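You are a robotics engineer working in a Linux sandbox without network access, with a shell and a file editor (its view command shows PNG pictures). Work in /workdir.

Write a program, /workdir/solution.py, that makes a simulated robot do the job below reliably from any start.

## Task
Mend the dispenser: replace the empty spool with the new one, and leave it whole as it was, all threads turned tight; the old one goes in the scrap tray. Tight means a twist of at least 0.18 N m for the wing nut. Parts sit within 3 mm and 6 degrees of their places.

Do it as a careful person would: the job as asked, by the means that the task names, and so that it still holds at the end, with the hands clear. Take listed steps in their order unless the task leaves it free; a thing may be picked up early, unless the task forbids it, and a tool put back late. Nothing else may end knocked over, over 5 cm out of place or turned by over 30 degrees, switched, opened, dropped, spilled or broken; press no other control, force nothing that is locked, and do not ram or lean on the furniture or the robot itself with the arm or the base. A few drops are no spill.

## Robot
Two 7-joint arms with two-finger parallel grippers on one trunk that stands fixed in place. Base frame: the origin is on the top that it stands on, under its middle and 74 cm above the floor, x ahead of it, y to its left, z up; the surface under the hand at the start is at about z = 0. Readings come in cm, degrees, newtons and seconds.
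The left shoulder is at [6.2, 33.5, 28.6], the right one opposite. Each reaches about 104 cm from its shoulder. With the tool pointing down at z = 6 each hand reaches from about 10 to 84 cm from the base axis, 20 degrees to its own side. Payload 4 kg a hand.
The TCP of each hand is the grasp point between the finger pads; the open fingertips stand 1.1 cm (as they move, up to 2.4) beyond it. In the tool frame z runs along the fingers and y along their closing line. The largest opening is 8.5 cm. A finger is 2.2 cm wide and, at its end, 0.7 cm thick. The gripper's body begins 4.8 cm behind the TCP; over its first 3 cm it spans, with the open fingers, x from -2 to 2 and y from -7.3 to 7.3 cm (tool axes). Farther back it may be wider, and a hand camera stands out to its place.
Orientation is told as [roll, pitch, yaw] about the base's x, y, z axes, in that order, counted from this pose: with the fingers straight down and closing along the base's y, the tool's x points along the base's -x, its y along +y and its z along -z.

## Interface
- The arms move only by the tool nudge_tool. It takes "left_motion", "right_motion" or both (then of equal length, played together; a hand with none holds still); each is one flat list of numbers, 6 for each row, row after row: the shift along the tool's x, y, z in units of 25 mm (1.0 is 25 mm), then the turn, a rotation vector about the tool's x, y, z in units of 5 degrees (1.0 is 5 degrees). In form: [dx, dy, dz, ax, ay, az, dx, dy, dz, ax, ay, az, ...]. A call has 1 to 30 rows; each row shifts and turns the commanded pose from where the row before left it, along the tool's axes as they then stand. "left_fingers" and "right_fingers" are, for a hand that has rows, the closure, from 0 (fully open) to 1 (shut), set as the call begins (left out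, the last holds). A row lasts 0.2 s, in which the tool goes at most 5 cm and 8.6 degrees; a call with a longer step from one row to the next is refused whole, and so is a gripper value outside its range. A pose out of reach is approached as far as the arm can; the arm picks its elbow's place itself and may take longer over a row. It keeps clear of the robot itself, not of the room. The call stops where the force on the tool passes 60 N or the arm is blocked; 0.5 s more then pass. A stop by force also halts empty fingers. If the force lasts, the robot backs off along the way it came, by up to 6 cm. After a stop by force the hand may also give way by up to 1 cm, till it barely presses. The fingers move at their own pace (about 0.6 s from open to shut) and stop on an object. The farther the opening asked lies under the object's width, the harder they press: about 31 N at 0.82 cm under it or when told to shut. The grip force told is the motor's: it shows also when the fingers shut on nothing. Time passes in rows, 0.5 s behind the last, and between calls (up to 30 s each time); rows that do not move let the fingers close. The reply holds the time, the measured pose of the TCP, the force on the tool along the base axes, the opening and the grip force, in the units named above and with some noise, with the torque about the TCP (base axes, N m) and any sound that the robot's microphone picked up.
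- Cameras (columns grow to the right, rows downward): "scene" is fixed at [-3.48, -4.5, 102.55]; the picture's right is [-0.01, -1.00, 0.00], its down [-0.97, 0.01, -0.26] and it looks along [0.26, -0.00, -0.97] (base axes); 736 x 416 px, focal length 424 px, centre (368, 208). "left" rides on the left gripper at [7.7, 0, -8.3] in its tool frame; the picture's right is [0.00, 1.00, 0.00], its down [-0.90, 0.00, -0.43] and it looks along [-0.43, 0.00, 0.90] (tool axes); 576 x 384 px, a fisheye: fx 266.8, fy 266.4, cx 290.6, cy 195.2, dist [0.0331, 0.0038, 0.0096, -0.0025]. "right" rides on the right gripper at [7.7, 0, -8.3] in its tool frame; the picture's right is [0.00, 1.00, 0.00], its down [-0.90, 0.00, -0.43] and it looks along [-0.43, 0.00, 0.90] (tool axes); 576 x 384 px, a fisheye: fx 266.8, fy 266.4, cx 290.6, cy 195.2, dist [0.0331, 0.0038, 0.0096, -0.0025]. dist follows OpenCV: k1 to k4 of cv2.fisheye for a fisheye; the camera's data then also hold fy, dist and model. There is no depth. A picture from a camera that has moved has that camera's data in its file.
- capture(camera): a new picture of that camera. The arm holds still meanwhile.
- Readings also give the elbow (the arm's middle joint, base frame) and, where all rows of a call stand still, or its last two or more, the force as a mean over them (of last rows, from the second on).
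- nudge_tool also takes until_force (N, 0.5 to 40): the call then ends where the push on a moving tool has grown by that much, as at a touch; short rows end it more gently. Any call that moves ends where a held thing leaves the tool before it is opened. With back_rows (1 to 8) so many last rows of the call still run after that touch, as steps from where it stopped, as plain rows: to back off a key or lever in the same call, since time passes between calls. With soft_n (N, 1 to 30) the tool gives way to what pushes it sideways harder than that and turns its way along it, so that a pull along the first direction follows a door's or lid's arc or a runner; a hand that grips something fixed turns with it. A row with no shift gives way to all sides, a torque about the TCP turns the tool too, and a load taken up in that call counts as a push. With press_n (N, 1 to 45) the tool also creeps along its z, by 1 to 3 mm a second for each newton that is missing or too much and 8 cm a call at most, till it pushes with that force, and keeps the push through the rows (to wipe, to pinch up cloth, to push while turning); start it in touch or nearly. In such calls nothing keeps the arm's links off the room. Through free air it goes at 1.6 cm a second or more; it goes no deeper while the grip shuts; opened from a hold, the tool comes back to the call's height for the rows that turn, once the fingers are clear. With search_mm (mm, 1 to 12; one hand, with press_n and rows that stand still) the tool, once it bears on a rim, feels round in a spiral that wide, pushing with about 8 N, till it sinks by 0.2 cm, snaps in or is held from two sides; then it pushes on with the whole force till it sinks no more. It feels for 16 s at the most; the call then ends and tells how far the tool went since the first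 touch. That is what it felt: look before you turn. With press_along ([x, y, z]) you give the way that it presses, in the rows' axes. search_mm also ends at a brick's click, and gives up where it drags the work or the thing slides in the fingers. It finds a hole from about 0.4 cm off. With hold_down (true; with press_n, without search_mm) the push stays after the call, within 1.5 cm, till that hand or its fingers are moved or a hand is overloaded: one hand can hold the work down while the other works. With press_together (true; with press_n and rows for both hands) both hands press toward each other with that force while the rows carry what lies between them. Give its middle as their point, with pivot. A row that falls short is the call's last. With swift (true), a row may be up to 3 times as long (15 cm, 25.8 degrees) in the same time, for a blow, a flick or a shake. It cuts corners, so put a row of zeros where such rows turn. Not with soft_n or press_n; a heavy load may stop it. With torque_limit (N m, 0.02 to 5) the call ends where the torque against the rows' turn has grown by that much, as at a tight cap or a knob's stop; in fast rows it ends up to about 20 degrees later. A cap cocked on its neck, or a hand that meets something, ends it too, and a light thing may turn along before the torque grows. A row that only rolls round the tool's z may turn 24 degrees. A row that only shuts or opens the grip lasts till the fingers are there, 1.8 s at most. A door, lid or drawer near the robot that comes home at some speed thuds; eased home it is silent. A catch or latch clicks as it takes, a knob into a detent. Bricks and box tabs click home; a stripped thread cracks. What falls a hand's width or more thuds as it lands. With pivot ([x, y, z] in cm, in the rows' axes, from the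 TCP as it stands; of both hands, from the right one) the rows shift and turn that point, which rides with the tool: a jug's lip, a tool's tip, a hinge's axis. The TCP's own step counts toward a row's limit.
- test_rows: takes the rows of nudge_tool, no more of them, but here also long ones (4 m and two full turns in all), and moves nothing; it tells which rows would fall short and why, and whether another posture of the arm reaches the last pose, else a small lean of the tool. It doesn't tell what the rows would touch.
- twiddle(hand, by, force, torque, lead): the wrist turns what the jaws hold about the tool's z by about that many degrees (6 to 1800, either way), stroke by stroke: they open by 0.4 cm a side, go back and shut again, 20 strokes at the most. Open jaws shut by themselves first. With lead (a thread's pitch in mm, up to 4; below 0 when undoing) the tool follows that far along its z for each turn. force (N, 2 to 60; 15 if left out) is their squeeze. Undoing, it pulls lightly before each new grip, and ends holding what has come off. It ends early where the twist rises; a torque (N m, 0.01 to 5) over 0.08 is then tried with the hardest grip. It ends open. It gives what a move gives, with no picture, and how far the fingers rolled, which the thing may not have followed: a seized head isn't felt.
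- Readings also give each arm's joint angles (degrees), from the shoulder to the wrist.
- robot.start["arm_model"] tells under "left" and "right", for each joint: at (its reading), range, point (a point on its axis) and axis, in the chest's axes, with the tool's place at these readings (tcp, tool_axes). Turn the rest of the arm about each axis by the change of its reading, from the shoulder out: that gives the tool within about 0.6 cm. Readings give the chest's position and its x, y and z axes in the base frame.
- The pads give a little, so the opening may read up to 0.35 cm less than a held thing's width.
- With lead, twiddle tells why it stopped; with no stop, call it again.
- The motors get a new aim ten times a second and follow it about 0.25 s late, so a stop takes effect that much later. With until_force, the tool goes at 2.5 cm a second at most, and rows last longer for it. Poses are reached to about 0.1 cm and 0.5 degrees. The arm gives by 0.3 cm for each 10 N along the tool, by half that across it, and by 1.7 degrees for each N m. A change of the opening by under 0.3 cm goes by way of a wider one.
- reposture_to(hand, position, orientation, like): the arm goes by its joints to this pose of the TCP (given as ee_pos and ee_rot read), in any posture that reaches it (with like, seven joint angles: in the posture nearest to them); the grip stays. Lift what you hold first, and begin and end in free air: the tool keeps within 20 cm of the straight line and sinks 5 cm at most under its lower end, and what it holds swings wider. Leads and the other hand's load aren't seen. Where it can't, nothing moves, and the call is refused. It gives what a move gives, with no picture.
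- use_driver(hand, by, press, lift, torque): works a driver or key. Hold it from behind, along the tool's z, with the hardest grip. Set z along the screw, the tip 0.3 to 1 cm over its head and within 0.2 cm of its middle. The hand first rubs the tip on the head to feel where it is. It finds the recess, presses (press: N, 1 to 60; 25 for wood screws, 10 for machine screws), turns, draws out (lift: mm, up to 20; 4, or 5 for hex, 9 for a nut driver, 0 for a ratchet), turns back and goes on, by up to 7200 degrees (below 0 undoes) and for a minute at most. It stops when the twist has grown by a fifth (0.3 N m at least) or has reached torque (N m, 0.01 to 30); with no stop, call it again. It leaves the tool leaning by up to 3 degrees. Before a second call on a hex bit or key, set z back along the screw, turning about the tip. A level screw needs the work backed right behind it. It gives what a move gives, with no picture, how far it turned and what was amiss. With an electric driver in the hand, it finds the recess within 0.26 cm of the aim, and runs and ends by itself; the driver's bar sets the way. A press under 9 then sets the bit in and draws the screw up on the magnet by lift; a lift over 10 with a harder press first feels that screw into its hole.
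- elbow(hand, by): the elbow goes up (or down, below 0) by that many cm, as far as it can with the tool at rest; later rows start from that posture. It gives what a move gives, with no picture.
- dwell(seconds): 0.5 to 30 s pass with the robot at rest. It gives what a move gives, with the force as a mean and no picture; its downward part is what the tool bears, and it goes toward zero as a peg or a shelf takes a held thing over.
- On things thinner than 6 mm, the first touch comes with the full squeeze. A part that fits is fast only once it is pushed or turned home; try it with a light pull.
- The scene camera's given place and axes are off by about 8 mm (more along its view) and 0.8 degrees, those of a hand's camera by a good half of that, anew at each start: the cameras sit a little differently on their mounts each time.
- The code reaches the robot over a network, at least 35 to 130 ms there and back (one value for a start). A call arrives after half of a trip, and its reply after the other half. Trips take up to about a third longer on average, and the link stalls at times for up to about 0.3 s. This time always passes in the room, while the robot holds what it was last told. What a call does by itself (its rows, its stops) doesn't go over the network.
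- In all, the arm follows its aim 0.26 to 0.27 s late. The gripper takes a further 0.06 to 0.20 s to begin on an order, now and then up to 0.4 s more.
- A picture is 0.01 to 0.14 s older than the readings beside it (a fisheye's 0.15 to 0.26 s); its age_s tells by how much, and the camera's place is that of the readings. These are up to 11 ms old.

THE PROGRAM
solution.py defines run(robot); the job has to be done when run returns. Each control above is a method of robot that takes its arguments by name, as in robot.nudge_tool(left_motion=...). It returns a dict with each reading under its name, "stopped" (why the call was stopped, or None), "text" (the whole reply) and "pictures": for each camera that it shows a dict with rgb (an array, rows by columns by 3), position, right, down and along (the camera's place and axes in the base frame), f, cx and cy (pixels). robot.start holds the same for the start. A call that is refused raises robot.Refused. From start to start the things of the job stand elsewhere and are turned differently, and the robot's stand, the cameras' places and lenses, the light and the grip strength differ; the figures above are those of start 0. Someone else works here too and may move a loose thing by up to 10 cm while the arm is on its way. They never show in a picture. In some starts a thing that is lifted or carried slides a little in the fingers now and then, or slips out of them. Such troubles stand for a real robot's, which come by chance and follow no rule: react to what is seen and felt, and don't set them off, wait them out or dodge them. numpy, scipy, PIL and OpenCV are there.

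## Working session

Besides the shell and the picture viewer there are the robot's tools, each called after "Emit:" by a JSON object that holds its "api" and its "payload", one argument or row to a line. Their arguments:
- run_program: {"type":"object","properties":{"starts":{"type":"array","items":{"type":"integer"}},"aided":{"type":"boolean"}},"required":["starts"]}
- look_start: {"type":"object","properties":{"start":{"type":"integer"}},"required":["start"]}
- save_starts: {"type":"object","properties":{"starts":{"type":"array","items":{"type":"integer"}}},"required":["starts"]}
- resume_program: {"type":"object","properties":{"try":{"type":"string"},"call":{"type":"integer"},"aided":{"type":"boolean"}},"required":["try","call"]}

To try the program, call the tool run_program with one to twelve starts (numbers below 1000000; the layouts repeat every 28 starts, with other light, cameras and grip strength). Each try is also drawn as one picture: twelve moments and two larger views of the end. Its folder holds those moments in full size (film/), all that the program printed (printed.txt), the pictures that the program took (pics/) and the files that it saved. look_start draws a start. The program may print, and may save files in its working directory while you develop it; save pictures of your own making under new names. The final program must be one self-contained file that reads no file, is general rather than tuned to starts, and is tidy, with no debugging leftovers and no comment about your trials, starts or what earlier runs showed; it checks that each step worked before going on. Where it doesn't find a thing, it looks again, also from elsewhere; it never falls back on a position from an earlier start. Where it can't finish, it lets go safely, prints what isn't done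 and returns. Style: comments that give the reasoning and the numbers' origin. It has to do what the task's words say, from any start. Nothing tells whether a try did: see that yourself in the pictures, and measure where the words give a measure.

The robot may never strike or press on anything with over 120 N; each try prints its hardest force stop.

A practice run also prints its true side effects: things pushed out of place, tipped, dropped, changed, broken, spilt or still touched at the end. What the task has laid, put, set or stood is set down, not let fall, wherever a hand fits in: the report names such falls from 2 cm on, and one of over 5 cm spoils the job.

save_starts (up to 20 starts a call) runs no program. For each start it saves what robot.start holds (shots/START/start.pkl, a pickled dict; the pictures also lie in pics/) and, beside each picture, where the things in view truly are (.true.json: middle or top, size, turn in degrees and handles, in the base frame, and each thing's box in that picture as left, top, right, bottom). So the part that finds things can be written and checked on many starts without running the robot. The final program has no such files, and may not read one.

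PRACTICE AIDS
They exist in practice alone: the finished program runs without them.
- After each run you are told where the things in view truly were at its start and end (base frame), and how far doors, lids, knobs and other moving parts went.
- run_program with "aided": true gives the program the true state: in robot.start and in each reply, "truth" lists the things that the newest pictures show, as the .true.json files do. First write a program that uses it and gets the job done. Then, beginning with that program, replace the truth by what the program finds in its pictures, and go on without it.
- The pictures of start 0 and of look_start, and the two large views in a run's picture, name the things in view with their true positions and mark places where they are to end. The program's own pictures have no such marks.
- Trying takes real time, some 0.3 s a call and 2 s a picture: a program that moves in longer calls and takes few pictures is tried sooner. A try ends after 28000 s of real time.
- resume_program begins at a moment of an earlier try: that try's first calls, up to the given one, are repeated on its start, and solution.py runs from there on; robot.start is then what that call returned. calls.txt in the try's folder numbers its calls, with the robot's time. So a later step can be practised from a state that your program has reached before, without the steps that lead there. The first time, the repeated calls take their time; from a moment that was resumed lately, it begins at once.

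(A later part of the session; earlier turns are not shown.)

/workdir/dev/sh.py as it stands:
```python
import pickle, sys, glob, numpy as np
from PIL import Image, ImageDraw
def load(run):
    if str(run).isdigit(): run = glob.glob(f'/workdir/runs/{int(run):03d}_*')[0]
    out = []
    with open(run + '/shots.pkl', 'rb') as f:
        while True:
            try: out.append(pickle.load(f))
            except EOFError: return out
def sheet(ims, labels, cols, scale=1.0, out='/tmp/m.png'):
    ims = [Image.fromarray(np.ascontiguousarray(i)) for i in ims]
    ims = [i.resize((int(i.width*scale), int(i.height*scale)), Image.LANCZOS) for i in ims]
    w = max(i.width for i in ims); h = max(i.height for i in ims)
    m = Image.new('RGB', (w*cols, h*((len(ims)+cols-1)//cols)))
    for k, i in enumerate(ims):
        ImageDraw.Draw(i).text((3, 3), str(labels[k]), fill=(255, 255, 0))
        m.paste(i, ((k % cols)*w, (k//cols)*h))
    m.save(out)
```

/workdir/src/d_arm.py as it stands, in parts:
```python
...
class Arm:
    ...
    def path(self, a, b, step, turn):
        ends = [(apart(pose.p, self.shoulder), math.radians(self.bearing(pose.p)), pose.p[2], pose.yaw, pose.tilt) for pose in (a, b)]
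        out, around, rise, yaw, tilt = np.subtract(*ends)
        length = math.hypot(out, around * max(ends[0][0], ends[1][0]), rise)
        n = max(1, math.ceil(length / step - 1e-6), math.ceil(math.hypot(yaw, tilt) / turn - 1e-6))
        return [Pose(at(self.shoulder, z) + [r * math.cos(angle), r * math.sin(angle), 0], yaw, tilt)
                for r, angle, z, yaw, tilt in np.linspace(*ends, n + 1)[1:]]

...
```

```bash
cd /workdir; for s in 0 2; do echo == $s; sed -n '/> screw_on/,$p' runs/022_start$s/log.txt | grep -v "fit (\|recheck\|n2  p\|'right'" | cut -c1-210 | sed 's/ el [-0-9 ]* / /; s/ r [-0-9.]* [-0-9.]* / /' | awk 'NR<16 || /torque|tighten/ || f; /tighten/{f=1}' ; done
```

```text
== 0
 > screw_on
  > over_spindle -37.55
   380 r n19  p 26.42 -6.24 13.53 -37.5 F 0.4 -0.7 -0.1 Tz -0.03 gap 1.75 q7 77 N(26.4 -6.2 11.9 y143 t0) dH[-13.44 -8.61 8.87]
   pic 29 
   < check_dispenser v29 = True [0.1s]
   < in_hand v29 <wing nut -0.38 -0.00 2.00 h179 l180 err -26.78 6.20 tz 11.9 ty 143.0 tt 0> = <wing nut -0.21 -0.00 1.79 h-179 l180 err -26.61 6.20 tz 11.9 ty 143.0 tt 0> [0.1s]
   381 r n1  p 26.59 -6.33 12.86 -37.6 F 0.4 0.3 -0.8 Tz 0.01 gap 1.75 q7 77 N(26.6 -6.3 11.3 y142 t0) dH[0.08 -0.01 -0.46]
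  384 r n9 {'until': 4} p 26.62 -6.31 12.49 -37.5 F 0.4 0.2 0.0 Tz 0.01 gap 1.75 q7 77 D(26.5 -6.3 8.5 y-64 t0) N(26.6 -6.3 10.9 y143 t0) dH[-0.21 0.06 -0.23] stopped in row 4 : the forc
  389 r n22 {'press': 5} p 26.53 -6.24 12.40 142.7 F -4.1 2.6 2.4 Tz 0.04 gap 1.75 q7 -75 N(26.6 -6.3 10.8 y-37 t0) dH[-0.05 0.00 0.08]
   391 r n4  p 26.53 -6.24 12.41 142.6 F -4.9 3.4 -5.2 Tz -0.02 gap 1.75 q7 -76 dH[-0.05 0.01 0.19]
   391 r n1  p 26.53 -6.25 12.40 142.6 F -2.8 3.9 1.9 Tz 0.0 gap 1.75 q7 -75 dH[-0.05 0.00 0.18]
  < engaged = True [0.0s]
  397 r n16  p 26.69 -6.35 12.38 -37.0 F -0.3 -0.4 -0.6 Tz -0.02 gap 5.64 q7 75 
  405 r n22 {'torqu': 0.14} p 26.52 -6.26 12.46 142.3 F -2.5 2.8 -0.2 Tz 0.04 gap 1.71 q7 -78 N(26.6 -6.3 10.7 y143 t0)
  410 r n15  p 26.64 -6.28 12.56 -37.3 F -0.4 -0.1 -0.2 Tz 0.0 gap 5.64 q7 75 
  520 r n22 {'torqu': 0.14} p 26.55 -6.29 12.06 -177.3 F -0.3 0.7 -0.8 Tz -0.11 gap 1.73 q7 -43 N(26.6 -6.3 10.2 y3 t0) stopped in row 18 : the torque grew by the amount asked
  > tighten
   525 r n16  p 26.55 -6.31 11.90 3.5 F -0.4 0.8 0.8 Tz 0.0 gap 5.63 q7 107 
   528 r n1  p 26.57 -6.28 11.89 -1.3 F 0.6 0.1 1.2 Tz 0.23 gap 1.72 q7 103 N(26.6 -6.3 10.2 y0 t0)
   529 r n1  p 26.55 -6.27 11.89 -6.4 F 0.3 -0.1 1.7 Tz 0.2 gap 1.72 q7 99 N(26.6 -6.3 10.2 y-4 t0)
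   530 r n1  p 26.57 -6.27 11.88 -11.2 F 0.9 0.3 -0.4 Tz 0.26 gap 1.78 q7 95 N(26.6 -6.3 10.2 y-7 t0)
   530 r n1  p 26.54 -6.26 11.88 -16.3 F 0.5 0.3 0.6 Tz 0.24 gap 1.78 q7 91 
   531 r n1  p 26.56 -6.27 11.88 -21.7 F 0.5 0.5 -0.5 Tz 0.16 gap 1.76 q7 87 
   532 r n1  p 26.56 -6.27 11.88 -26.7 F 1.4 0.0 0.5 Tz 0.11 gap 1.76 q7 83 
   533 r n1  p 26.55 -6.26 11.87 -31.7 F 0.9 0.9 0.4 Tz 0.1 gap 1.76 q7 79 
   534 r n1  p 26.55 -6.26 11.87 -36.7 F 0.7 0.2 -0.9 Tz 0.1 gap 1.76 q7 75 
   535 r n1  p 26.55 -6.26 11.87 -41.1 F -0.1 0.5 0.0 Tz 0.33 gap 1.76 q7 71 N(26.6 -6.3 10.2 y-11 t0)
   536 r n1  p 26.55 -6.26 11.87 -46.0 F 2.6 0.0 0.2 Tz 0.38 gap 1.76 q7 67 N(26.6 -6.3 10.2 y-15 t0)
   538 r n3  p 26.50 -6.38 15.12 -47.1 F -0.2 -0.2 0.3 Tz 0.01 gap 3.38 q7 69 
540 r n6  p 26.43 -6.42 30.03 -47.1 F 0.3 -1.5 0.1 Tz 0.04 gap 3.38 q7 77 
== 2
 > screw_on
  > over_spindle -30.37
   377 r n15  p 27.12 3.00 13.53 -30.5 F 0.2 0.1 -0.1 Tz 0.0 gap 1.73 q7 56 N(27.0 3.1 12.0 y150 t0) dH[15.03 5.40 8.75]
   pic 29 
   < check_dispenser v29 = True [0.1s]
   < in_hand v29 <wing nut 0.09 0.00 1.63 h-3 l180 err -26.91 -3.10 tz 12.0 ty 150.0 tt 0> = <wing nut 0.08 0.00 1.63 h0 l180 err -26.92 -3.10 tz 12.0 ty 150.0 tt 0> [0.1s]
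   378 r n1  p 27.12 3.03 13.10 -30.5 F 0.4 -0.1 -0.5 Tz 0.01 gap 1.73 q7 56 N(27.0 3.1 11.5 y150 t0) dH[0.04 0.00 -0.54]
  380 r n9 {'until': 4} p 27.22 3.01 12.46 -30.5 F 0.2 0.2 0.6 Tz 0.0 gap 1.73 q7 55 S(27.1 3.1 5.0 y-35 t0) N(27.1 3.1 10.9 y150 t0) dH[-0.01 -0.07 -0.68] stopped in row 5 : the force o
  386 r n22 {'press': 5} p 27.00 3.16 12.38 149.9 F -5.6 2.8 4.5 Tz 0.06 gap 1.73 q7 -90 S(27.2 3.1 5.0 y-35 t0) N(27.1 3.1 10.8 y-30 t0) dH[0.01 0.00 -0.16]
   387 r n4  p 27.00 3.15 12.38 149.9 F -4.2 5.3 -3.4 Tz -0.01 gap 1.73 q7 -90 dH[0.01 -0.00 -0.06]
   388 r n1  p 27.01 3.15 12.38 149.9 F -5.4 3.4 1.6 Tz -0.03 gap 1.73 q7 -90 dH[0.01 0.00 -0.06]
  < engaged = True [0.0s]
  394 r n16  p 27.41 2.89 12.37 -30.1 F -0.1 -0.1 -0.4 Tz 0.02 gap 5.65 q7 56 
  402 r n22 {'torqu': 0.14} p 27.12 3.09 12.51 149.3 F -2.2 0.3 1.9 Tz 0.03 gap 1.73 q7 -90 N(27.1 3.1 10.7 y150 t0)
  408 r n15  p 27.23 3.05 12.49 -30.4 F -0.7 -0.2 -0.4 Tz -0.02 gap 5.64 q7 57 
  518 r n22 {'torqu': 0.14} p 27.13 3.08 11.97 -170.1 F -0.2 -0.5 -0.5 Tz -0.09 gap 1.71 q7 -57 N(27.1 3.1 10.2 y10 t0) stopped in row 18 : the torque grew by the amount asked
  > tighten
   524 r n16  p 27.26 3.06 12.00 10.1 F 0.9 -0.8 -0.4 Tz 0.01 gap 5.63 q7 90 
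   527 r n1  p 27.12 3.09 11.90 5.4 F 0.1 0.3 1.3 Tz 0.1 gap 1.71 q7 85 N(27.1 3.1 10.2 y6 t0)
   528 r n1  p 27.12 3.10 11.90 0.8 F -0.3 -0.1 -0.2 Tz 0.26 gap 1.71 q7 82 N(27.1 3.1 10.2 y3 t0)
   529 r n1  p 27.11 3.10 11.90 -4.2 F 0.8 -0.7 1.7 Tz 0.23 gap 1.71 q7 78 N(27.1 3.1 10.2 y0 t0)
   530 r n1  p 27.12 3.10 11.90 -9.4 F 0.6 0.4 0.2 Tz 0.25 gap 1.76 q7 73 N(27.1 3.1 10.2 y-2 t0)
   530 r n1  p 27.11 3.09 11.90 -14.3 F -0.4 -0.1 -0.3 Tz 0.23 gap 1.79 q7 70 N(27.1 3.1 10.2 y-3 t0)
   531 r n1  p 27.08 3.11 11.90 -19.6 F 1.0 -1.1 0.0 Tz 0.16 gap 1.79 q7 65 
   532 r n1  p 27.04 3.13 11.92 -24.7 F 0.5 -1.5 -0.1 Tz 0.15 gap 1.79 q7 61 
   533 r n1  p 27.02 3.14 11.92 -30.0 F 0.5 0.0 -0.4 Tz 0.05 gap 1.75 q7 57 
   533 r n1  p 27.04 3.12 11.92 -34.5 F -0.5 0.0 0.7 Tz 0.36 gap 1.75 q7 53 N(27.1 3.1 10.2 y-4 t0)
   534 r n1  p 27.05 3.12 11.91 -39.1 F -1.6 -2.0 1.1 Tz 0.47 gap 1.81 q7 50 N(27.1 3.1 10.2 y-8 t0)
   537 r n3  p 27.06 2.94 15.23 -40.2 F 0.1 0.4 -0.1 Tz -0.01 gap 3.35 q7 51 
539 r n6  p 27.04 3.05 30.09 -40.1 F 0.7 0.5 -0.4 Tz 0.01 gap 3.35 q7 61 
```

```bash
cd /workdir; for s in 3; do echo == $s; sed -n '/> screw_on/,$p' runs/022_start$s/log.txt | grep -v "fit (\|recheck\|n2  p\|'right'" | cut -c1-230 | sed 's/ el [-0-9 ]* / /; s/ r [-0-9.]* [-0-9.]* / /' | tail -n 60 ; done
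```

```text
== 3
 > screw_on
  > over_spindle -40.46
   647 r n19  p 22.77 -13.01 13.35 -40.7 F -0.6 0.4 -0.2 Tz -0.01 gap 1.74 q7 28 N(22.8 -13.0 11.8 y-41 t1) dH[-16.10 -2.57 8.64]
   pic 52 
   < check_dispenser v52 = True [0.1s]
   < in_hand v52 <wing nut -0.46 -0.00 2.03 h-178 l180 err -23.26 13.00 tz 11.8 ty -41.0 tt 1> = <wing nut -0.29 0.00 1.80 h-180 l180 err -23.09 13.00 tz 11.8 ty -41.0 tt 1> [0.1s]
   648 r n1  p 22.93 -13.06 12.79 -40.7 F -0.1 0.3 -0.3 Tz -0.01 gap 1.74 q7 27 N(23.0 -13.1 11.2 y-41 t1) dH[0.03 -0.04 -0.36]
  650 r n9 {'until': 4} p 22.87 -13.22 12.43 -40.6 F -2.0 0.3 0.7 Tz -0.02 gap 1.74 q7 26 S(22.9 -13.2 5.0 y-96 t0) D(22.9 -13.2 8.5 y57 t0) N(22.9 -13.2 10.9 y-41 t0) dH[-0.26 0.02 -0.22] stopped in row 3 
  656 r n22 {'press': 5} p 22.87 -13.23 12.37 139.7 F -5.8 2.5 3.4 Tz 0.04 gap 1.74 q7 -104 N(22.9 -13.2 10.8 y140 t0) dH[-0.10 -0.04 0.12]
   657 r n4  p 22.87 -13.23 12.37 139.8 F -3.0 3.7 -5.8 Tz -0.01 gap 1.74 q7 -104 dH[-0.10 -0.05 0.22]
   658 r n1  p 22.88 -13.23 12.37 139.8 F -4.8 0.2 4.0 Tz 0.03 gap 1.74 q7 -104 dH[-0.10 -0.04 0.22]
  < engaged = True [0.0s]
  664 r n16  p 23.07 -13.15 12.46 -40.3 F 0.1 -0.2 0.1 Tz 0.0 gap 5.64 q7 32 
  674 r n22 {'torqu': 0.14} p 22.83 -13.19 12.48 139.4 F -0.2 0.0 -0.8 Tz -0.01 gap 1.71 q7 -106 N(22.9 -13.2 10.7 y-40 t0)
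  680 r n15  p 22.87 -13.21 12.54 -40.4 F 0.0 -0.3 -0.1 Tz 0.04 gap 5.65 q7 32 
  688 r n22 {'torqu': 0.14} p 22.82 -13.15 12.33 139.3 F -2.6 -0.3 0.0 Tz 0.0 gap 1.72 q7 -105 N(22.9 -13.2 10.7 y140 t0)
  693 r n15  p 22.85 -13.07 12.44 -40.5 F -0.3 -0.9 -0.1 Tz 0.0 gap 5.65 q7 32 
  701 r n22 {'torqu': 0.14} p 22.88 -13.19 12.37 139.5 F -6.2 -0.2 1.5 Tz 0.04 gap 1.71 q7 -104 N(22.9 -13.2 10.6 y-40 t0)
  706 r n15  p 23.15 -13.21 12.46 -40.4 F -0.7 0.9 0.1 Tz 0.0 gap 5.64 q7 35 
  714 r n22 {'torqu': 0.14} p 22.83 -13.17 12.26 139.3 F -2.5 -0.9 0.0 Tz 0.01 gap 1.74 q7 -104 N(22.9 -13.2 10.6 y140 t0)
  719 r n15  p 22.80 -13.12 12.31 -40.4 F 0.4 -0.4 -0.2 Tz -0.03 gap 5.65 q7 34 
  727 r n22 {'torqu': 0.14} p 22.80 -13.11 12.27 139.6 F -4.1 0.1 0.3 Tz -0.01 gap 1.71 q7 -104 N(22.9 -13.2 10.5 y-40 t0)
  732 r n15  p 23.07 -13.07 12.43 -40.4 F -0.2 -0.5 -0.8 Tz 0.04 gap 5.63 q7 37 
  740 r n22 {'torqu': 0.14} p 22.85 -13.17 12.21 139.3 F 2.4 0.7 -0.3 Tz 0.05 gap 1.71 q7 -103 N(22.9 -13.2 10.4 y140 t0)
  745 r n15  p 22.86 -13.15 12.09 -40.4 F -1.1 -0.6 -0.2 Tz -0.02 gap 5.65 q7 36 
  756 r n22 {'torqu': 0.14} p 22.93 -13.21 12.12 139.3 F -1.9 -3.6 -0.1 Tz 0.04 gap 1.72 q7 -102 N(22.9 -13.2 10.4 y-40 t0)
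  761 r n15  p 23.08 -13.01 12.31 -40.3 F -0.3 0.2 -0.4 Tz -0.02 gap 5.62 q7 40 
  770 r n22 {'torqu': 0.14} p 22.91 -13.17 12.04 139.6 F 1.6 -2.1 0.3 Tz -0.01 gap 1.73 q7 -101 N(22.9 -13.2 10.3 y140 t0)
  775 r n15  p 22.89 -13.19 11.99 -40.0 F -0.2 0.0 -0.3 Tz -0.02 gap 5.63 q7 40 
  782 r n22 {'torqu': 0.14} p 22.87 -13.16 11.92 139.7 F 0.3 1.9 -4.0 Tz -0.02 gap 1.72 q7 -101 N(22.9 -13.2 10.2 y-40 t0)
  788 r n15  p 22.84 -13.22 12.08 -39.9 F 0.5 0.2 -0.5 Tz 0.02 gap 5.66 q7 40 
  795 r n22 {'torqu': 0.14} p 22.88 -13.17 11.91 177.7 F -0.9 -0.3 -0.2 Tz -0.09 gap 1.72 q7 -69 N(22.9 -13.2 10.2 y178 t0) stopped in row 18 : the torque grew by the amount asked
  > tighten
   800 r n16  p 22.92 -13.17 11.89 -1.9 F -0.9 -0.1 -0.3 Tz 0.04 gap 5.66 q7 69 
   803 r n1  p 22.91 -13.18 11.89 -6.4 F 0.9 -0.6 0.4 Tz 0.13 gap 1.71 q7 66 N(22.9 -13.2 10.2 y174 t0)
   803 r n1  p 22.89 -13.17 11.89 -11.4 F 1.7 -2.3 1.1 Tz 0.18 gap 1.71 q7 62 N(22.9 -13.2 10.2 y171 t0)
   804 r n1  p 22.89 -13.17 11.89 -16.5 F 1.1 -0.8 -0.7 Tz 0.31 gap 1.75 q7 58 N(22.9 -13.2 10.2 y168 t0)
   805 r n1  p 22.92 -13.18 11.88 -21.6 F -0.7 -1.7 1.0 Tz 0.25 gap 1.75 q7 55 N(22.9 -13.2 10.2 y166 t0)
   806 r n1  p 22.92 -13.20 11.89 -26.8 F -0.1 0.1 -0.4 Tz 0.06 gap 1.8 q7 51 S(22.9 -13.2 5.0 y-97 t0)
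   807 r n1  p 22.92 -13.21 11.90 -31.9 F -1.3 0.2 -1.3 Tz 0.18 gap 1.8 q7 47 
   808 r n1  p 22.92 -13.21 11.90 -36.6 F -1.0 1.0 0.4 Tz 0.12 gap 1.8 q7 44 N(22.9 -13.2 10.2 y165 t0)
   809 r n1  p 22.93 -13.22 11.91 -41.8 F -0.8 -0.7 -0.2 Tz 0.06 gap 1.77 q7 40 
   810 r n1  p 22.92 -13.20 11.91 -46.6 F 0.3 -0.2 -0.2 Tz 0.28 gap 1.77 q7 37 N(22.9 -13.2 10.2 y164 t0)
   810 r n1  p 22.92 -13.21 11.91 -51.2 F -0.5 -0.8 0.2 Tz 0.37 gap 1.77 q7 33 N(22.9 -13.2 10.2 y159 t0)
   814 r n3  p 22.84 -13.09 15.16 -51.9 F -0.8 -0.3 0.4 Tz -0.01 gap 3.34 q7 39 
816 r n6  p 22.87 -13.18 30.02 -51.9 F 0.2 -0.1 -0.3 Tz 0.04 gap 3.34 q7 51 
```

```bash
cd /workdir; sed -n '/> shift wing nut/,/> shift brake/p' runs/022_start3/log.txt | grep -v "fit (\|recheck\|n2  p" | cut -c1-230 | sed 's/ el [-0-9 ]* / /; s/ r [-0-9.]* [-0-9.]* / /' | head -n 90 ; for s in 0 2 1 5 26; do grep -A1 "> unscrew" runs/022_start$s/log.txt | cut -c1-200; done
```

```text
> shift wing nut method
 > pick wing nut
  < choose generator = (P[22.9 -13.1 11.8 y-52 t0], (4.20, False, True)) [0.8s]
  68 r n11 {'right': 0.51} p 22.89 -13.20 14.95 -51.9 F 0.0 0.5 -0.3 Tz -0.02 gap 4.24 q7 42 
  pic 13 
  < check_dispenser v13 = True [0.1s]
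  69 r n1  p 22.89 -13.20 14.95 -51.9 F -0.1 0.0 0.3 Tz -0.02 gap 4.24 q7 42 
  75 r n13 {'until': 6} p 22.88 -13.16 11.88 -51.9 F -0.3 0.0 1.0 Tz 0.01 gap 4.24 q7 36 
  77 r n3 {'right': 1.0} p 22.90 -13.16 11.88 -51.9 F -0.2 -0.5 0.8 Tz 0.02 gap 1.69 q7 36 
  > unscrew 9.10
   78 r n3 {'right': 0.34} p 22.90 -13.16 11.87 -51.9 F 0.4 -0.3 -0.1 Tz 0.01 gap 5.61 q7 36 
   82 r n15  p 22.93 -13.20 11.96 127.9 F -0.1 -0.6 0.0 Tz 0.01 gap 5.61 q7 -108 
   84 r n3 {'right': 1.0} p 22.93 -13.20 11.96 127.9 F -0.1 -0.7 0.1 Tz -0.01 gap 1.69 q7 -108 
   89 r n22  p 22.89 -13.15 12.04 -51.8 F -0.9 -1.7 3.8 Tz 0.01 gap 1.69 q7 37 N(22.9 -13.2 10.3 y127 t0)
   90 r n3 {'right': 0.34} p 22.88 -13.14 11.95 -51.7 F 0.0 -0.2 -0.5 Tz -0.01 gap 5.66 q7 37 
   94 r n15  p 23.02 -13.16 12.05 127.8 F 0.2 -0.1 -0.7 Tz -0.01 gap 5.66 q7 -108 
   97 r n3 {'right': 1.0} p 22.92 -13.22 11.96 128.0 F -1.7 -1.4 0.7 Tz -0.02 gap 1.71 q7 -108 
   102 r n22  p 22.86 -13.12 12.03 -51.9 F -1.9 -1.5 6.0 Tz -0.05 gap 1.71 q7 37 N(22.9 -13.2 10.3 y-52 t0)
   104 r n3 {'right': 0.34} p 22.86 -13.12 12.02 -51.7 F 0.6 -0.2 0.2 Tz 0.03 gap 5.65 q7 37 
   107 r n15  p 22.91 -13.09 11.99 127.7 F -1.4 0.3 0.3 Tz 0.01 gap 5.65 q7 -108 
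   109 r n3 {'right': 1.0} p 22.86 -13.13 11.98 127.8 F -2.7 -0.4 0.7 Tz 0.01 gap 1.73 q7 -108 
   114 r n22  p 22.90 -13.17 12.04 -51.8 F -0.4 -1.7 3.1 Tz -0.01 gap 1.73 q7 38 N(22.9 -13.2 10.4 y128 t0)
   116 r n3 {'right': 0.34} p 22.90 -13.17 12.04 -51.9 F 0.8 0.4 1.2 Tz 0.02 gap 5.63 q7 38 
   120 r n15  p 22.91 -13.13 11.87 127.7 F -0.3 0.0 0.1 Tz -0.01 gap 5.63 q7 -107 
   123 r n3 {'right': 1.0} p 22.91 -13.18 12.07 128.0 F -1.2 -1.0 -0.4 Tz -0.03 gap 1.73 q7 -107 
   128 r n22  p 22.89 -13.14 12.13 -51.9 F -2.9 -2.2 0.9 Tz 0.01 gap 1.73 q7 41 N(22.9 -13.2 10.4 y-52 t0)
   130 r n3 {'right': 0.34} p 22.97 -13.09 12.12 -51.9 F -0.4 0.5 0.1 Tz 0.0 gap 5.64 q7 41 
   134 r n15  p 22.99 -13.18 12.08 127.7 F 0.2 -0.5 0.2 Tz 0.03 gap 5.64 q7 -108 
   135 r n3 {'right': 1.0} p 22.94 -13.20 12.05 127.8 F -2.8 -1.5 0.4 Tz -0.02 gap 1.71 q7 -108 
   140 r n22  p 22.84 -13.10 12.13 -52.3 F -2.1 -0.5 0.7 Tz -0.01 gap 1.71 q7 41 N(22.9 -13.2 10.5 y128 t0)
   142 r n3 {'right': 0.34} p 22.88 -13.08 12.13 -52.4 F -0.4 -0.3 -0.2 Tz 0.0 gap 5.64 q7 41 
   145 r n15  p 22.96 -13.17 12.10 127.9 F 0.0 0.2 -0.4 Tz 0.03 gap 5.64 q7 -106 
   147 r n3 {'right': 1.0} p 22.93 -13.20 12.12 127.9 F -0.9 -0.1 0.9 Tz 0.01 gap 1.73 q7 -107 
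   152 r n22  p 22.87 -13.15 12.18 -51.9 F -2.7 1.0 3.2 Tz -0.06 gap 1.73 q7 41 N(22.9 -13.2 10.6 y-52 t0)
   154 r n3 {'right': 0.34} p 22.87 -13.15 12.18 -51.8 F -0.7 -0.5 0.3 Tz 0.0 gap 5.67 q7 41 
   158 r n15  p 23.02 -12.97 12.11 127.6 F -0.5 -0.4 0.4 Tz 0.02 gap 5.67 q7 -106 
   160 r n3 {'right': 1.0} p 22.89 -13.15 12.20 127.9 F -4.0 -0.8 1.5 Tz -0.05 gap 1.72 q7 -106 
   165 r n22  p 22.91 -13.15 12.26 -52.2 F -1.9 3.8 0.4 Tz -0.02 gap 1.72 q7 43 N(22.9 -13.2 10.6 y128 t0)
   167 r n3 {'right': 0.34} p 22.98 -13.23 12.26 -52.2 F -0.4 -0.3 -1.0 Tz 0.0 gap 5.64 q7 43 
   171 r n15  p 22.89 -13.25 12.19 127.8 F -0.6 0.0 -1.0 Tz -0.01 gap 5.64 q7 -106 
   174 r n3 {'right': 1.0} p 22.95 -13.22 12.27 127.7 F -1.7 -1.0 0.5 Tz 0.03 gap 1.73 q7 -106 
   179 r n22  p 22.88 -13.13 12.33 -52.0 F -4.4 2.6 -0.6 Tz -0.03 gap 1.73 q7 44 N(22.9 -13.2 10.7 y-52 t0)
   182 r n3 {'right': 0.34} p 22.88 -13.13 12.33 -51.9 F -0.2 -0.1 -0.3 Tz -0.01 gap 5.62 q7 44 N(22.9 -13.2 10.7 y-51 t0)
   185 r n15  p 22.99 -13.25 12.35 127.4 F -0.1 -0.1 0.0 Tz 0.02 gap 5.62 q7 -106 
   188 r n3 {'right': 1.0} p 22.89 -13.15 12.43 127.7 F -2.4 -2.1 0.6 Tz 0.0 gap 1.7 q7 -106 
   193 r n22  p 22.92 -13.14 12.50 -52.5 F -3.6 -3.9 6.6 Tz -0.02 gap 1.7 q7 44 N(22.9 -13.2 10.8 y128 t0)
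   195 r n3 {'right': 0.34} p 22.91 -13.14 12.49 -52.5 F -0.6 0.0 0.0 Tz 0.03 gap 5.64 q7 44 
   199 r n15  p 23.03 -13.14 12.50 127.5 F -1.1 -0.1 0.1 Tz 0.01 gap 5.64 q7 -106 
   201 r n3 {'right': 1.0} p 22.94 -13.20 12.41 127.7 F 0.3 0.4 0.3 Tz -0.02 gap 1.71 q7 -106 
   206 r n22  p 22.87 -13.12 12.44 -52.3 F -1.1 0.3 0.9 Tz -0.03 gap 1.71 q7 45 D(22.9 -13.1 8.5 y-53 t0) N(22.9 -13.2 10.8 y-52 t0) E(22.9 -13.1 5.0 y-53 t0)
    208 r n4  p 22.88 -13.12 12.45 -52.3 F -2.7 0.7 -10.4 Tz -0.02 gap 1.71 q7 45 
    208 r n1  p 22.88 -13.12 12.44 -52.3 F -4.0 -2.2 -0.2 Tz 0.03 gap 1.71 q7 45 
   < engaged = True [0.0s]
   211 r n3 {'right': 0.34} p 22.88 -13.12 12.44 -52.3 F -0.7 -0.5 0.4 Tz 0.01 gap 5.65 q7 45 
   214 r n15  p 22.85 -13.08 12.42 127.5 F -0.2 -0.1 -0.9 Tz 0.03 gap 5.65 q7 -106 
   217 r n3 {'right': 1.0} p 22.93 -13.18 12.44 127.7 F -0.8 0.1 0.3 Tz -0.01 gap 1.71 q7 -105 
   222 r n22  p 22.96 -13.15 12.49 -52.2 F -2.0 -0.4 2.8 Tz -0.01 gap 1.71 q7 47 N(23.0 -13.1 10.9 y128 t0)
    224 r n4  p 22.94 -13.13 12.79 -52.5 F -0.3 -0.2 -0.6 Tz -0.01 gap 1.71 q7 48 N(23.0 -13.1 11.2 y127 t0)
   < engaged = False [0.0s]
 ! pick Trouble('the wing nut slipped out')
 > recover wing nut
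  226 r n3 {'right': 0.34} p 22.86 -13.04 14.70 -52.5 F 0.7 -0.4 -0.2 Tz 0.0 gap 5.68 q7 52 
 > pick wing nut
  > find wing nut [22.9 -13.1 0.0]
   229 r n5 {'right': 0.0} p 22.95 -13.19 18.03 -45.2 F 0.1 -0.3 0.5 Tz -0.03 gap 8.5 q7 66 
   pic 14 
   < candidates v14 wing nut [22.9 -13.1 18.0] 24.00 = (<wing nut 23.09 -13.44 10.20 h135 l0 err 0.19 -0.24 tz 10.9 ty 126.0 tt 0>, <wing nut 35.60 8.73 1.31 h165 l90 err 12.70 21.93 tz 10.9 ty 126.0 tt 0>, <wing nut 48.14 -8.97 0
   > inspect <wing nut 23.09 -13.44 10.20 h135 l0 err 0.19 -0.24 tz 10.9 ty 126.0 tt 0>
    253 r n6 {'right': 0.0} p 23.16 -13.56 16.13 -55.9 F -0.3 0.2 0.7 Tz -0.01 gap 8.5 q7 54 
    pic 15 
    256 r n13 {'right': 0.0} p 23.27 -13.52 16.11 -131.1 F -0.1 -0.9 0.6 Tz -0.01 gap 8.5 q7 -12 
    pic 16 
    259 r n13 {'right': 0.0} p 23.16 -13.51 16.11 153.9 F 0.0 0.7 -0.1 Tz 0.01 gap 8.5 q7 -81 
    pic 17 
   < inspect = <wing nut 22.79 -13.26 10.55 h-60 l0 err -0.11 -0.06 tz 10.9 ty 126.0 tt 0> [1.2s]
  < find = <wing nut 22.79 -13.26 10.55 h-60 l0 err -0.11 -0.06 tz 10.9 ty 126.0 tt 0> [22.8s]
  < choose generator = (P[22.8 -13.3 12.1 y-60 t0], (4.20, False, True)) [0.9s]
  267 r n22 {'right': 0.51} p 22.77 -13.32 15.36 -59.6 F 0.5 0.0 0.9 Tz 0.0 gap 4.22 q7 46 
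  pic 18 
  < check_dispenser v18 = True [0.1s]
  268 r n1  p 22.78 -13.32 15.36 -59.6 F 0.0 -0.5 1.0 Tz 0.05 gap 4.22 q7 46 
  271 r n13 {'until': 6} p 22.79 -13.35 12.07 -59.6 F -0.2 0.5 0.1 Tz 0.0 gap 4.22 q7 38 
  273 r n3 {'right': 1.0} p 22.95 -13.25 12.13 -59.6 F 4.4 1.4 -0.3 Tz -0.02 gap 1.77 q7 38 F(22.9 -13.1 4.9 y-53 t0) N(22.9 -13.1 10.9 y126 t0)
  > unscrew 9.45
   274 r n3 {'right': 0.34} p 22.79 -13.36 12.12 -59.6 F -0.7 0.1 -0.3 Tz 0.01 gap 5.63 q7 38 
   278 r n15  p 22.95 -13.25 12.24 120.3 F 0.4 -0.8 -0.3 Tz -0.06 gap 5.63 q7 -112 
   281 r n3 {'right': 1.0} p 22.91 -13.14 12.21 120.6 F -1.4 -0.7 0.4 Tz 0.06 gap 1.75 q7 -112 
   286 r n22  p 22.87 -13.12 12.25 -60.3 F -0.9 -1.1 1.2 Tz -0.51 gap 1.79 q7 39 F(22.9 -13.1 4.9 y85 t0) D(22.8 -13.2 8.5 y83 t0) N(22.9 -13.1 10.9 y-93 t0) E(22.9 -13.2 5.0 y83 t0)
   288 r n3 {'right': 0.34} p 22.89 -13.10 12.26 -59.5 F -0.1 0.9 -0.1 Tz 0.0 gap 5.59 q7 40 
   292 r n15  p 22.97 -13.14 12.25 120.4 F 0.6 0.2 0.2 Tz 0.02 gap 5.59 q7 -111 
  > unscrew 9.10
   79 r n3 {'right': 0.34} p 26.58 -6.21 11.74 r -0.1 0.1 -64.0 F 0.2 0.4 -0.2 Tz -0.01 gap 5.64 q7 58 el 17 -22 68 
  > unscrew 9.10
   80 r n15  p 27.16 3.09 11.86 r -0.1 -0.1 -20.1 F -0.5 3.0 -3.1 Tz 0.02 gap 1.71 q7 61 el 32 -23 60 N(27.1 3.1 10.2 y-21 t0)
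  > unscrew 9.10
   86 r n22  p 27.28 -52.74 11.86 r 0.2 -0.1 -128.1 F 1.0 -2.2 -3.9 Tz -0.02 gap 1.71 q7 40 el 3 -59 62 N(27.3 -52.7 10.3 y53 t0)
  > unscrew 9.10
   83 r n22  p 23.34 -58.59 11.84 r 0.1 0.4 -139.7 F 3.8 3.2 -1.2 Tz -0.02 gap 1.73 q7 49 el -1 -56 64 N(23.3 -58.6 10.3 y40 t0)
  > unscrew 9.10
   76 r n14  p 28.80 -56.72 11.82 r 0.2 -0.3 -126.3 F -0.6 -5.5 -0.3 Tz -0.01 gap 1.72 q7 51 el 4 -58 62 N(28.9 -56.7 10.2 y53 t0)
```

```bash
cd /workdir; sed -n '/> shift wing nut/,/> shift brake/p' runs/022_start3/log.txt | grep -v "n2  p" | cut -c1-230 | sed 's/ el [-0-9 ]* / /' | sed -n '/^   *224 r/,$p' | awk 'NR<=4 || /fit \(v15/ || f; /^   *286 r/{f=1}' | head -50; grep -n "^ *225 r\|^ *226 r" runs/022_start3/log.txt | cut -c1-260;  sed -n '/> shift wing nut/,$p' runs/022_start3/log.txt | grep -B8 -A12 "left the tool;\|left the tool$" | cut -c1-220 | sed 's/ el [-0-9 ]* / /' | head -50
```

```text
    224 r n4  p 22.94 -13.13 12.79 r 0.0 0.1 -52.5 F -0.3 -0.2 -0.6 Tz -0.01 gap 1.71 q7 48 N(23.0 -13.1 11.2 y127 t0)
   < engaged = False [0.0s]
 ! pick Trouble('the wing nut slipped out')
 > recover wing nut
    fit (v15, v16, v17) 0.19<wing nut 23.03 -13.34 10.40 h126 l1 err 0.13 -0.14 tz 10.9 ty 126.0 tt 0> share 0.00 
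    fit (v15, v16, v17) 0.37<wing nut 22.79 -13.26 10.55 h-60 l2 err -0.11 -0.06 tz 10.9 ty 126.0 tt 0> share 0.00 
    fit (v15, v16, v17) 0.24<wing nut 22.70 -13.02 10.43 h-59 l9 err -0.20 0.18 tz 10.9 ty 126.0 tt 0> share 0.00 
   288 r n3 {'right': 0.34} p 22.89 -13.10 12.26 r 0.0 -0.1 -59.5 F -0.1 0.9 -0.1 Tz 0.0 gap 5.59 q7 40 
   292 r n15  p 22.97 -13.14 12.25 r -0.1 -0.1 120.4 F 0.6 0.2 0.2 Tz 0.02 gap 5.59 q7 -111 
   293 r n3 {'right': 1.0} p 22.85 -13.21 12.24 r -0.1 -0.1 119.6 F -2.5 0.3 0.9 Tz -0.42 gap 1.75 q7 -112 F(22.9 -13.1 4.9 y86 t0)
   298 r n22  p 22.90 -13.16 12.25 r -0.1 -0.2 -60.3 F -1.9 -1.1 1.0 Tz -0.58 gap 1.75 q7 39 F(22.9 -13.2 4.9 y-95 t0) D(22.9 -13.2 8.5 y-101 t0) N(22.9 -13.2 10.9 y87 t0) E(22.9 -13.1 5.0 y-101 t0)
   300 r n3 {'right': 0.34} p 22.93 -13.10 12.25 r 0.0 -0.2 -59.5 F -0.1 -0.3 0.4 Tz 0.0 gap 5.61 q7 40 
   303 r n15  p 22.93 -13.09 12.25 r -0.1 0.1 120.2 F -0.5 0.5 0.3 Tz 0.0 gap 5.61 q7 -112 
   305 r n3 {'right': 1.0} p 22.91 -13.14 12.30 r 0.0 0.1 119.6 F 0.2 -0.8 1.0 Tz -0.4 gap 1.81 q7 -113 F(22.9 -13.2 4.9 y-94 t0)
   310 r n22  p 22.96 -13.19 12.28 r 0.0 0.1 -60.7 F -0.7 -1.2 -0.4 Tz -0.6 gap 1.81 q7 40 F(23.0 -13.2 4.9 y85 t0) D(23.0 -13.2 8.5 y73 t0) N(23.0 -13.2 10.9 y-93 t0) E(23.0 -13.2 5.0 y75 t0)
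   312 r n3 {'right': 0.34} p 22.96 -13.19 12.28 r 0.0 0.1 -59.7 F -0.8 -0.5 0.0 Tz 0.01 gap 5.62 q7 41 
   315 r n15  p 23.00 -13.07 12.26 r 0.1 0.1 120.4 F 0.9 0.3 0.4 Tz 0.0 gap 5.62 q7 -111 
   318 r n3 {'right': 1.0} p 22.97 -13.14 12.42 r 0.1 0.0 119.7 F 2.3 0.6 0.2 Tz -0.41 gap 1.81 q7 -112 F(23.0 -13.1 4.9 y86 t0) N(23.0 -13.1 10.9 y-93 t0)
   323 r n22  p 22.97 -13.20 12.36 r -0.1 -0.1 -60.8 F -0.1 -0.9 5.3 Tz -0.89 gap 1.85 q7 41 F(23.0 -13.2 4.9 y-96 t0) D(22.9 -13.2 8.5 y-115 t0) N(23.0 -13.2 10.9 y86 t0) E(23.0 -13.2 5.0 y-110 t0)
   325 r n3 {'right': 0.34} p 22.97 -13.20 12.36 r -0.1 -0.1 -60.8 F 0.5 -0.1 0.1 Tz 0.02 gap 5.57 q7 41 
   328 r n15  p 22.93 -13.20 12.38 r 0.0 0.2 120.3 F 0.4 0.8 -0.3 Tz 0.01 gap 5.57 q7 -112 
   330 r n3 {'right': 1.0} p 22.96 -13.20 12.39 r 0.0 0.1 119.5 F 0.5 0.6 0.0 Tz -0.52 gap 1.81 q7 -112 F(23.0 -13.2 4.9 y-95 t0) D(22.9 -13.2 8.5 y-114 t0) N(23.0 -13.2 10.9 y87 t0) E(23.0 -13.2 5.0 y-109 t0)
   335 r n22  p 22.88 -13.18 12.39 r 0.0 0.0 -60.4 F 0.0 -0.4 0.4 Tz -0.6 gap 1.84 q7 42 F(22.9 -13.2 4.9 y85 t0) D(22.9 -13.2 8.5 y60 t0) N(22.9 -13.2 10.9 y-93 t0) E(22.9 -13.2 5.0 y67 t0)
    336 r n4  p 22.86 -13.17 12.70 r 0.1 0.0 -59.5 F 0.1 -0.8 0.7 Tz -0.01 gap 1.74 q7 44 F(22.9 -13.2 4.9 y86 t0) D(22.8 -13.3 8.5 y61 t0) N(22.9 -13.2 11.2 y-91 t0) E(22.8 -13.2 5.0 y68 t0)
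   < engaged = False [0.0s]
 < pick = True [24.3s]
 > park
  > set_down [33.2 -25.4 0.0]
   < choose generator = (P[33.1 -25.4 2.7 y-164 t0], None) [0.2s]
   340 r n17  p 29.56 -19.15 10.08 r 0.1 -0.1 -117.8 F -0.6 -0.8 -0.3 Tz -0.01 gap 0.01 q7 10 N(31.6 -21.5 0.9 y176 t90) dH[2.03 -8.53 -4.22] stopped in row 10 : the held thing left the tool
  ! set_down Trouble('stopped in row 10 (right hand): the held thing left the tool; the commanded pose is now the measured one')
 ! park Trouble('stopped in row 10 (right hand): the held thing left the tool; the commanded pose is now the measured one')
 > recover wing nut
  342 r n3 {'right': 0.34} p 29.54 -19.18 9.98 r 0.1 -0.1 -117.9 F 0.4 1.0 0.4 Tz 0.0 gap 5.56 q7 10 
 > pick wing nut
  > find wing nut [29.6 -19.1 0.0]
   345 r n11 {'right': 0.0} p 29.49 -19.13 17.97 r -0.1 -0.1 -64.6 F 0.1 1.3 -0.9 Tz 0.01 gap 8.53 q7 73 
   pic 19 
   < candidates v19 wing nut [29.6 -19.1 18.0] 24.00 = (<wing nut 47.03 -21.55 0.73 h120 l122 err 15.43 -0.05 tz 0.9 ty 176.0 tt 90>, <wing nut 44.07 -16.12 0.73 h-135 l122 err 12.47 5.38 tz 0.9 ty 176.0 tt 90>, <wing nut 31.56 -2
   > inspect <wing nut 47.03 -21.55 0.73 h120 l122 err 15.43 -0.05 tz 0.9 ty 176.0 tt 90>
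    373 r n11 {'right': 0.0} p 47.08 -21.40 22.86 r -0.2 -0.2 -89.3 F 0.4 -0.7 1.1 Tz 0.01 gap 8.53 q7 60 
    pic 20 
    377 r n13 {'right': 0.0} p 47.07 -21.59 20.31 r 0.1 -0.2 -164.4 F 0.3 -0.5 0.4 Tz 0.03 gap 8.53 q7 -8 
    pic 21 
    380 r n13 {'right': 0.0} p 46.97 -21.51 22.31 r 0.1 -0.1 120.7 F -0.2 0.3 -0.2 Tz 0.01 gap 8.53 q7 -75 
    pic 22 
    fit (v20, v21, v22) 0.10<wing nut 50.62 -19.53 0.64 h-81 l75 err 19.02 1.97 tz 0.9 ty 176.0 tt 90> share 0.00 
    fit (v20, v21, v22) 0.08<wing nut 49.57 -20.64 0.92 h102 l70 err 17.97 0.86 tz 0.9 ty 176.0 tt 90> share 0.00 
    fit (v20, v21, v22) 0.16<wing nut 48.20 -17.83 1.36 h99 l91 err 16.60 3.67 tz 0.9 ty 176.0 tt 90> share 0.00 
    fit (v20, v21, v22) 0.12<wing nut 50.46 -20.83 1.20 h-105 l107 err 18.86 0.67 tz 0.9 ty 176.0 tt 90> share 0.00 
133:  225 r n2  p 22.86 -13.05 14.71 r 0.0 0.1 -52.5 F 0.3 0.4 0.9 Tz -0.01 gap 1.13 q7 52 el 18 -34 69 N(22.9 -13.2 10.9 y126 t0) dH[-0.13 0.08 1.83]
136:  226 r n3 {'right': 0.34} p 22.86 -13.04 14.70 r 0.0 0.1 -52.5 F 0.7 -0.4 -0.2 Tz 0.0 gap 5.68 q7 52 el 18 -34 69 
   335 r n22  p 22.88 -13.18 12.39 r 0.0 0.0 -60.4 F 0.0 -0.4 0.4 Tz -0.6 gap 1.84 q7 42 F(22.9 -13.2 4.9 y85 t0) D(22.9 -13.2 8.5 y60 t0) N(22.9 -13.2 10.9 y-93 t0) E(22.9 -13.2 5.0 y67 t0)
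    336 r n4  p 22.86 -13.17 12.70 r 0.1 0.0 -59.5 F 0.1 -0.8 0.7 Tz -0.01 gap 1.74 q7 44 F(22.9 -13.2 4.9 y86 t0) D(22.8 -13.3 8.5 y61 t0) N(22.9 -13.2 11.2 y-91 t0) E(22.8 -13.2 5.0 y68 t0)
   < engaged = False [0.0s]
  337 r n2  p 22.97 -13.27 14.24 r 0.1 0.0 -59.5 F 0.6 -0.5 -0.6 Tz -0.01 gap 1.74 q7 48 N(23.0 -13.3 12.7 y-91 t0) dH[0.02 -0.03 1.46]
 < pick = True [24.3s]
 > park
  > set_down [33.2 -25.4 0.0]
   < choose generator = (P[33.1 -25.4 2.7 y-164 t0], None) [0.2s]
   340 r n17  p 29.56 -19.15 10.08 r 0.1 -0.1 -117.8 F -0.6 -0.8 -0.3 Tz -0.01 gap 0.01 q7 10 N(31.6 -21.5 0.9 y176 t90) dH[2.03 -8.53 -4.22] stopped in row 10 : the held thing left the tool
  ! set_down Trouble('stopped in row 10 (right hand): the held thing left the tool; the commanded pose is now the measured one')
 ! park Trouble('stopped in row 10 (right hand): the held thing left the tool; the commanded pose is now the measured one')
 > recover wing nut
  342 r n3 {'right': 0.34} p 29.54 -19.18 9.98 r 0.1 -0.1 -117.9 F 0.4 1.0 0.4 Tz 0.0 gap 5.56 q7 10 
  342 r n2  p 29.39 -19.02 15.20 r 0.2 0.0 -117.9 F 0.0 -0.7 -0.1 Tz -0.03 gap 5.56 q7 19 
 > pick wing nut
  > find wing nut [29.6 -19.1 0.0]
   345 r n11 {'right': 0.0} p 29.49 -19.13 17.97 r -0.1 -0.1 -64.6 F 0.1 1.3 -0.9 Tz 0.01 gap 8.53 q7 73 
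   pic 19 
   < candidates v19 wing nut [29.6 -19.1 18.0] 24.00 = (<wing nut 47.03 -21.55 0.73 h120 l122 err 15.43 -0.05 tz 0.9 ty 176.0 tt 90>, <wing nut 44.07 -16.12 0.73 h-135 l122 err 12.47 5.38 tz 0.9 ty 176.0 tt 90>, <wing nu
   > inspect <wing nut 47.03 -21.55 0.73 h120 l122 err 15.43 -0.05 tz 0.9 ty 176.0 tt 90>
    373 r n11 {'right': 0.0} p 47.08 -21.40 22.86 r -0.2 -0.2 -89.3 F 0.4 -0.7 1.1 Tz 0.01 gap 8.53 q7 60 
    pic 20 
    377 r n13 {'right': 0.0} p 47.07 -21.59 20.31 r 0.1 -0.2 -164.4 F 0.3 -0.5 0.4 Tz 0.03 gap 8.53 q7 -8 
```

```bash
cd /workdir; sed -n '/^ *373 r/,/> shift brake/p' runs/022_start3/log.txt | grep -v "n2  p\|pic \|'right': 0.0}" | cut -c1-200 | sed 's/ el [-0-9 ]* / /' | tail -n 48; python - <<'E'
import sys; sys.path.insert(0,'dev')
from sh import *
S=load('/workdir/runs/022_start3')
idx=[19,26,27,28,29,30]
sheet([S[i]['pic']['rgb'] for i in idx],idx,3,0.9)
E
```

```text
   < inspect = <wing nut 31.68 -21.35 0.87 h175 l89 err 0.08 0.15 tz 0.9 ty 176.0 tt 90> [11.7s]
  < find = <wing nut 31.68 -21.35 0.87 h175 l89 err 0.08 0.15 tz 0.9 ty 176.0 tt 90> [50.5s]
  < choose generator = (P[31.8 -20.5 2.6 y-95 t20], (6.01, True, False)) [0.4s]
  425 r n21 {'right': 0.29} p 31.74 -20.57 5.51 r -0.1 -20.1 -94.8 F -0.5 0.5 0.8 Tz 0.01 gap 6.03 q7 10 
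   fit (v29) 0.38<wing nut 31.68 -21.30 0.87 h175 l89 err 0.08 0.20 tz 0.9 ty 176.0 tt 90> share 0.00 
  < recheck v29 <wing nut 31.68 -21.35 0.87 h175 l89 err 0.08 0.15 tz 0.9 ty 176.0 tt 90> = <wing nut 31.68 -21.30 0.87 h175 l89 err 0.08 0.20 tz 0.9 ty 176.0 tt 90> [0.3s]
  426 r n1  p 31.75 -20.56 5.52 r -0.1 -20.0 -94.8 F 0.3 -0.1 0.6 Tz 0.01 gap 6.03 q7 10 
  431 r n12 {'until': 6} p 31.67 -20.33 2.51 r -0.1 -20.1 -94.8 F 0.1 -1.1 0.1 Tz -0.03 gap 6.03 q7 6 
  433 r n3 {'right': 1.0} p 31.66 -20.34 2.51 r -0.1 -20.1 -94.8 F -0.8 -0.3 0.0 Tz -0.01 gap 4.41 q7 6 
   fit (v30) 0.45<wing nut 31.56 -21.52 0.73 h173 l89 err -0.04 -0.02 tz 0.9 ty 176.0 tt 90> share 0.00 
  < in_hand v30 <wing nut -0.34 -0.00 1.87 h-92 l111 err -31.94 21.50 tz 0.9 ty 176.0 tt 90> = <wing nut -0.50 0.00 2.08 h-89 l111 err -32.10 21.50 tz 0.9 ty 176.0 tt 90> [0.1s]
 < pick = False [51.5s]
 > park
  > set_down [33.2 -25.4 0.0]
   < choose generator = (P[32.6 -26.7 2.5 y-114 t-58], None) [0.3s]
   440 r n24  p 32.54 -26.66 5.36 r -0.3 57.7 -114.5 F 0.0 -1.0 -0.4 Tz 0.02 gap 4.41 q7 82 N(33.1 -25.4 3.9 y157 t12) dH[0.45 -3.06 3.12]
   442 r n14 {'until': 4} p 32.48 -26.53 2.71 r -0.3 57.7 -114.5 F 1.3 0.0 1.1 Tz -0.02 gap 4.41 q7 84 N(33.0 -25.3 1.2 y158 t12) dH[2.03 0.10 -1.42] stopped in row 9 : the force on the to
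   443 r n3 {'right': 0.29} p 32.53 -26.61 2.70 r -0.3 57.7 -114.5 F -0.2 0.1 -0.9 Tz 0.02 gap 6.05 q7 84 N(33.0 -25.5 1.1 y158 t0) dH[-0.19 -0.11 0.11]
 > pick wing nut
  > find wing nut [33.1 -25.3 1.1]
   < candidates v31 wing nut [33.1 -25.3 18.0] 24.00 = (<wing nut 33.05 -25.43 1.10 h150 l0 err 0.05 0.07 tz 1.1 ty 158.0 tt 0>, <wing nut 44.41 -10.24 0.73 h-30 l122 err 11.41 15.26 tz 1.1 ty 158.0 t
   > inspect <wing nut 33.05 -25.43 1.10 h150 l0 err 0.05 0.07 tz 1.1 ty 158.0 tt 0>
    fit (v32, v33, v34) 0.54<wing nut 33.03 -25.52 1.14 h156 l2 err 0.03 -0.02 tz 1.1 ty 158.0 tt 0> share 0.00 
    fit (v32, v33, v34) 0.54<wing nut 33.03 -25.52 1.14 h156 l2 err 0.03 -0.02 tz 1.1 ty 158.0 tt 0> share 0.00 
    fit (v32, v33, v34) 0.49<wing nut 33.03 -25.50 1.10 h148 l1 err 0.03 0.00 tz 1.1 ty 158.0 tt 0> share 0.00 
    fit (v32, v33, v34) 0.11<wing nut 33.06 -26.24 0.89 h4 l120 err 0.06 -0.74 tz 1.1 ty 158.0 tt 0> share 0.00 
    fit (v32, v33, v34) 0.24<wing nut 33.18 -25.98 0.66 h15 l99 err 0.18 -0.48 tz 1.1 ty 158.0 tt 0> share 0.00 
    fit (v32, v33, v34) 0.14<wing nut 32.45 -25.82 0.57 h-57 l92 err -0.55 -0.32 tz 1.1 ty 158.0 tt 0> share 0.00 
   < inspect = <wing nut 33.03 -25.52 1.10 h156 l0 err 0.03 -0.02 tz 1.1 ty 158.0 tt 0> [11.1s]
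  < find = <wing nut 33.03 -25.52 1.10 h156 l0 err 0.03 -0.02 tz 1.1 ty 158.0 tt 0> [40.6s]
  < choose generator = (P[33.0 -25.5 2.7 y-204 t0], (4.20, False, True)) [0.8s]
  499 r n9 {'right': 0.51} p 33.07 -25.52 5.87 r 0.0 0.2 156.3 F 0.5 0.3 0.3 Tz -0.02 gap 4.2 q7 -88 
   fit (v35) 0.62<wing nut 33.01 -25.50 1.10 h157 l0 err 0.01 0.00 tz 1.1 ty 158.0 tt 0> share 0.00 
  < recheck v35 <wing nut 33.03 -25.52 1.10 h156 l0 err 0.03 -0.02 tz 1.1 ty 158.0 tt 0> = <wing nut 33.01 -25.50 1.10 h157 l0 err 0.01 0.00 tz 1.1 ty 158.0 tt 0> [0.2s]
  500 r n1  p 33.03 -25.47 5.78 r 0.0 0.2 156.2 F -0.1 -0.4 0.0 Tz -0.01 gap 4.2 q7 -88 
  504 r n13 {'until': 6} p 33.13 -25.50 2.63 r 0.0 0.2 156.3 F 0.6 -0.1 0.4 Tz 0.02 gap 4.2 q7 -96 
  505 r n3 {'right': 1.0} p 33.13 -25.50 2.62 r 0.0 0.1 156.3 F 0.2 -0.1 0.6 Tz -0.04 gap 1.71 q7 -96 N(33.0 -25.5 1.1 y157 t0)
   fit (v36) 0.52<wing nut 32.81 -25.36 0.85 h156 l0 err -0.19 0.14 tz 1.1 ty 157.0 tt 0> share 0.00 
  < in_hand v36 <wing nut -0.11 0.00 1.52 h179 l180 err -33.11 25.50 tz 1.1 ty 157.0 tt 0> = <wing nut -0.36 -0.00 1.77 h-180 l180 err -33.36 25.50 tz 1.1 ty 157.0 tt 0> [0.1s]
 < pick = True [41.9s]
 > park
  > set_down [33.2 -25.4 0.0]
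   < choose generator = (P[33.3 -25.4 2.6 y-164 t-0], None) [0.3s]
   509 r n9  p 33.39 -25.40 5.51 r 0.0 0.3 -164.7 F 0.6 -0.7 0.2 Tz 0.0 gap 1.71 q7 -58 N(33.3 -25.4 4.0 y-164 t0) dH[-0.30 -0.01 0.79]
   511 r n14 {'until': 4} p 33.50 -25.36 2.61 r 0.0 0.3 -164.2 F 0.3 -0.1 0.8 Tz 0.0 gap 1.71 q7 -66 N(33.4 -25.4 1.1 y-163 t0) dH[-0.09 -0.02 -2.91] stopped in row 8 : the force on the t
   513 r n3 {'right': 0.61} p 33.56 -25.42 2.61 r 0.0 0.3 -164.2 F 1.0 0.2 0.1 Tz 0.0 gap 3.33 q7 -66 dH[-0.05 -0.06 -0.01]
   514 r n3  p 33.49 -25.39 6.10 r 0.0 0.4 -164.3 F -0.5 0.0 0.0 Tz -0.03 gap 3.33 q7 -56 
> shift brake disc method
```

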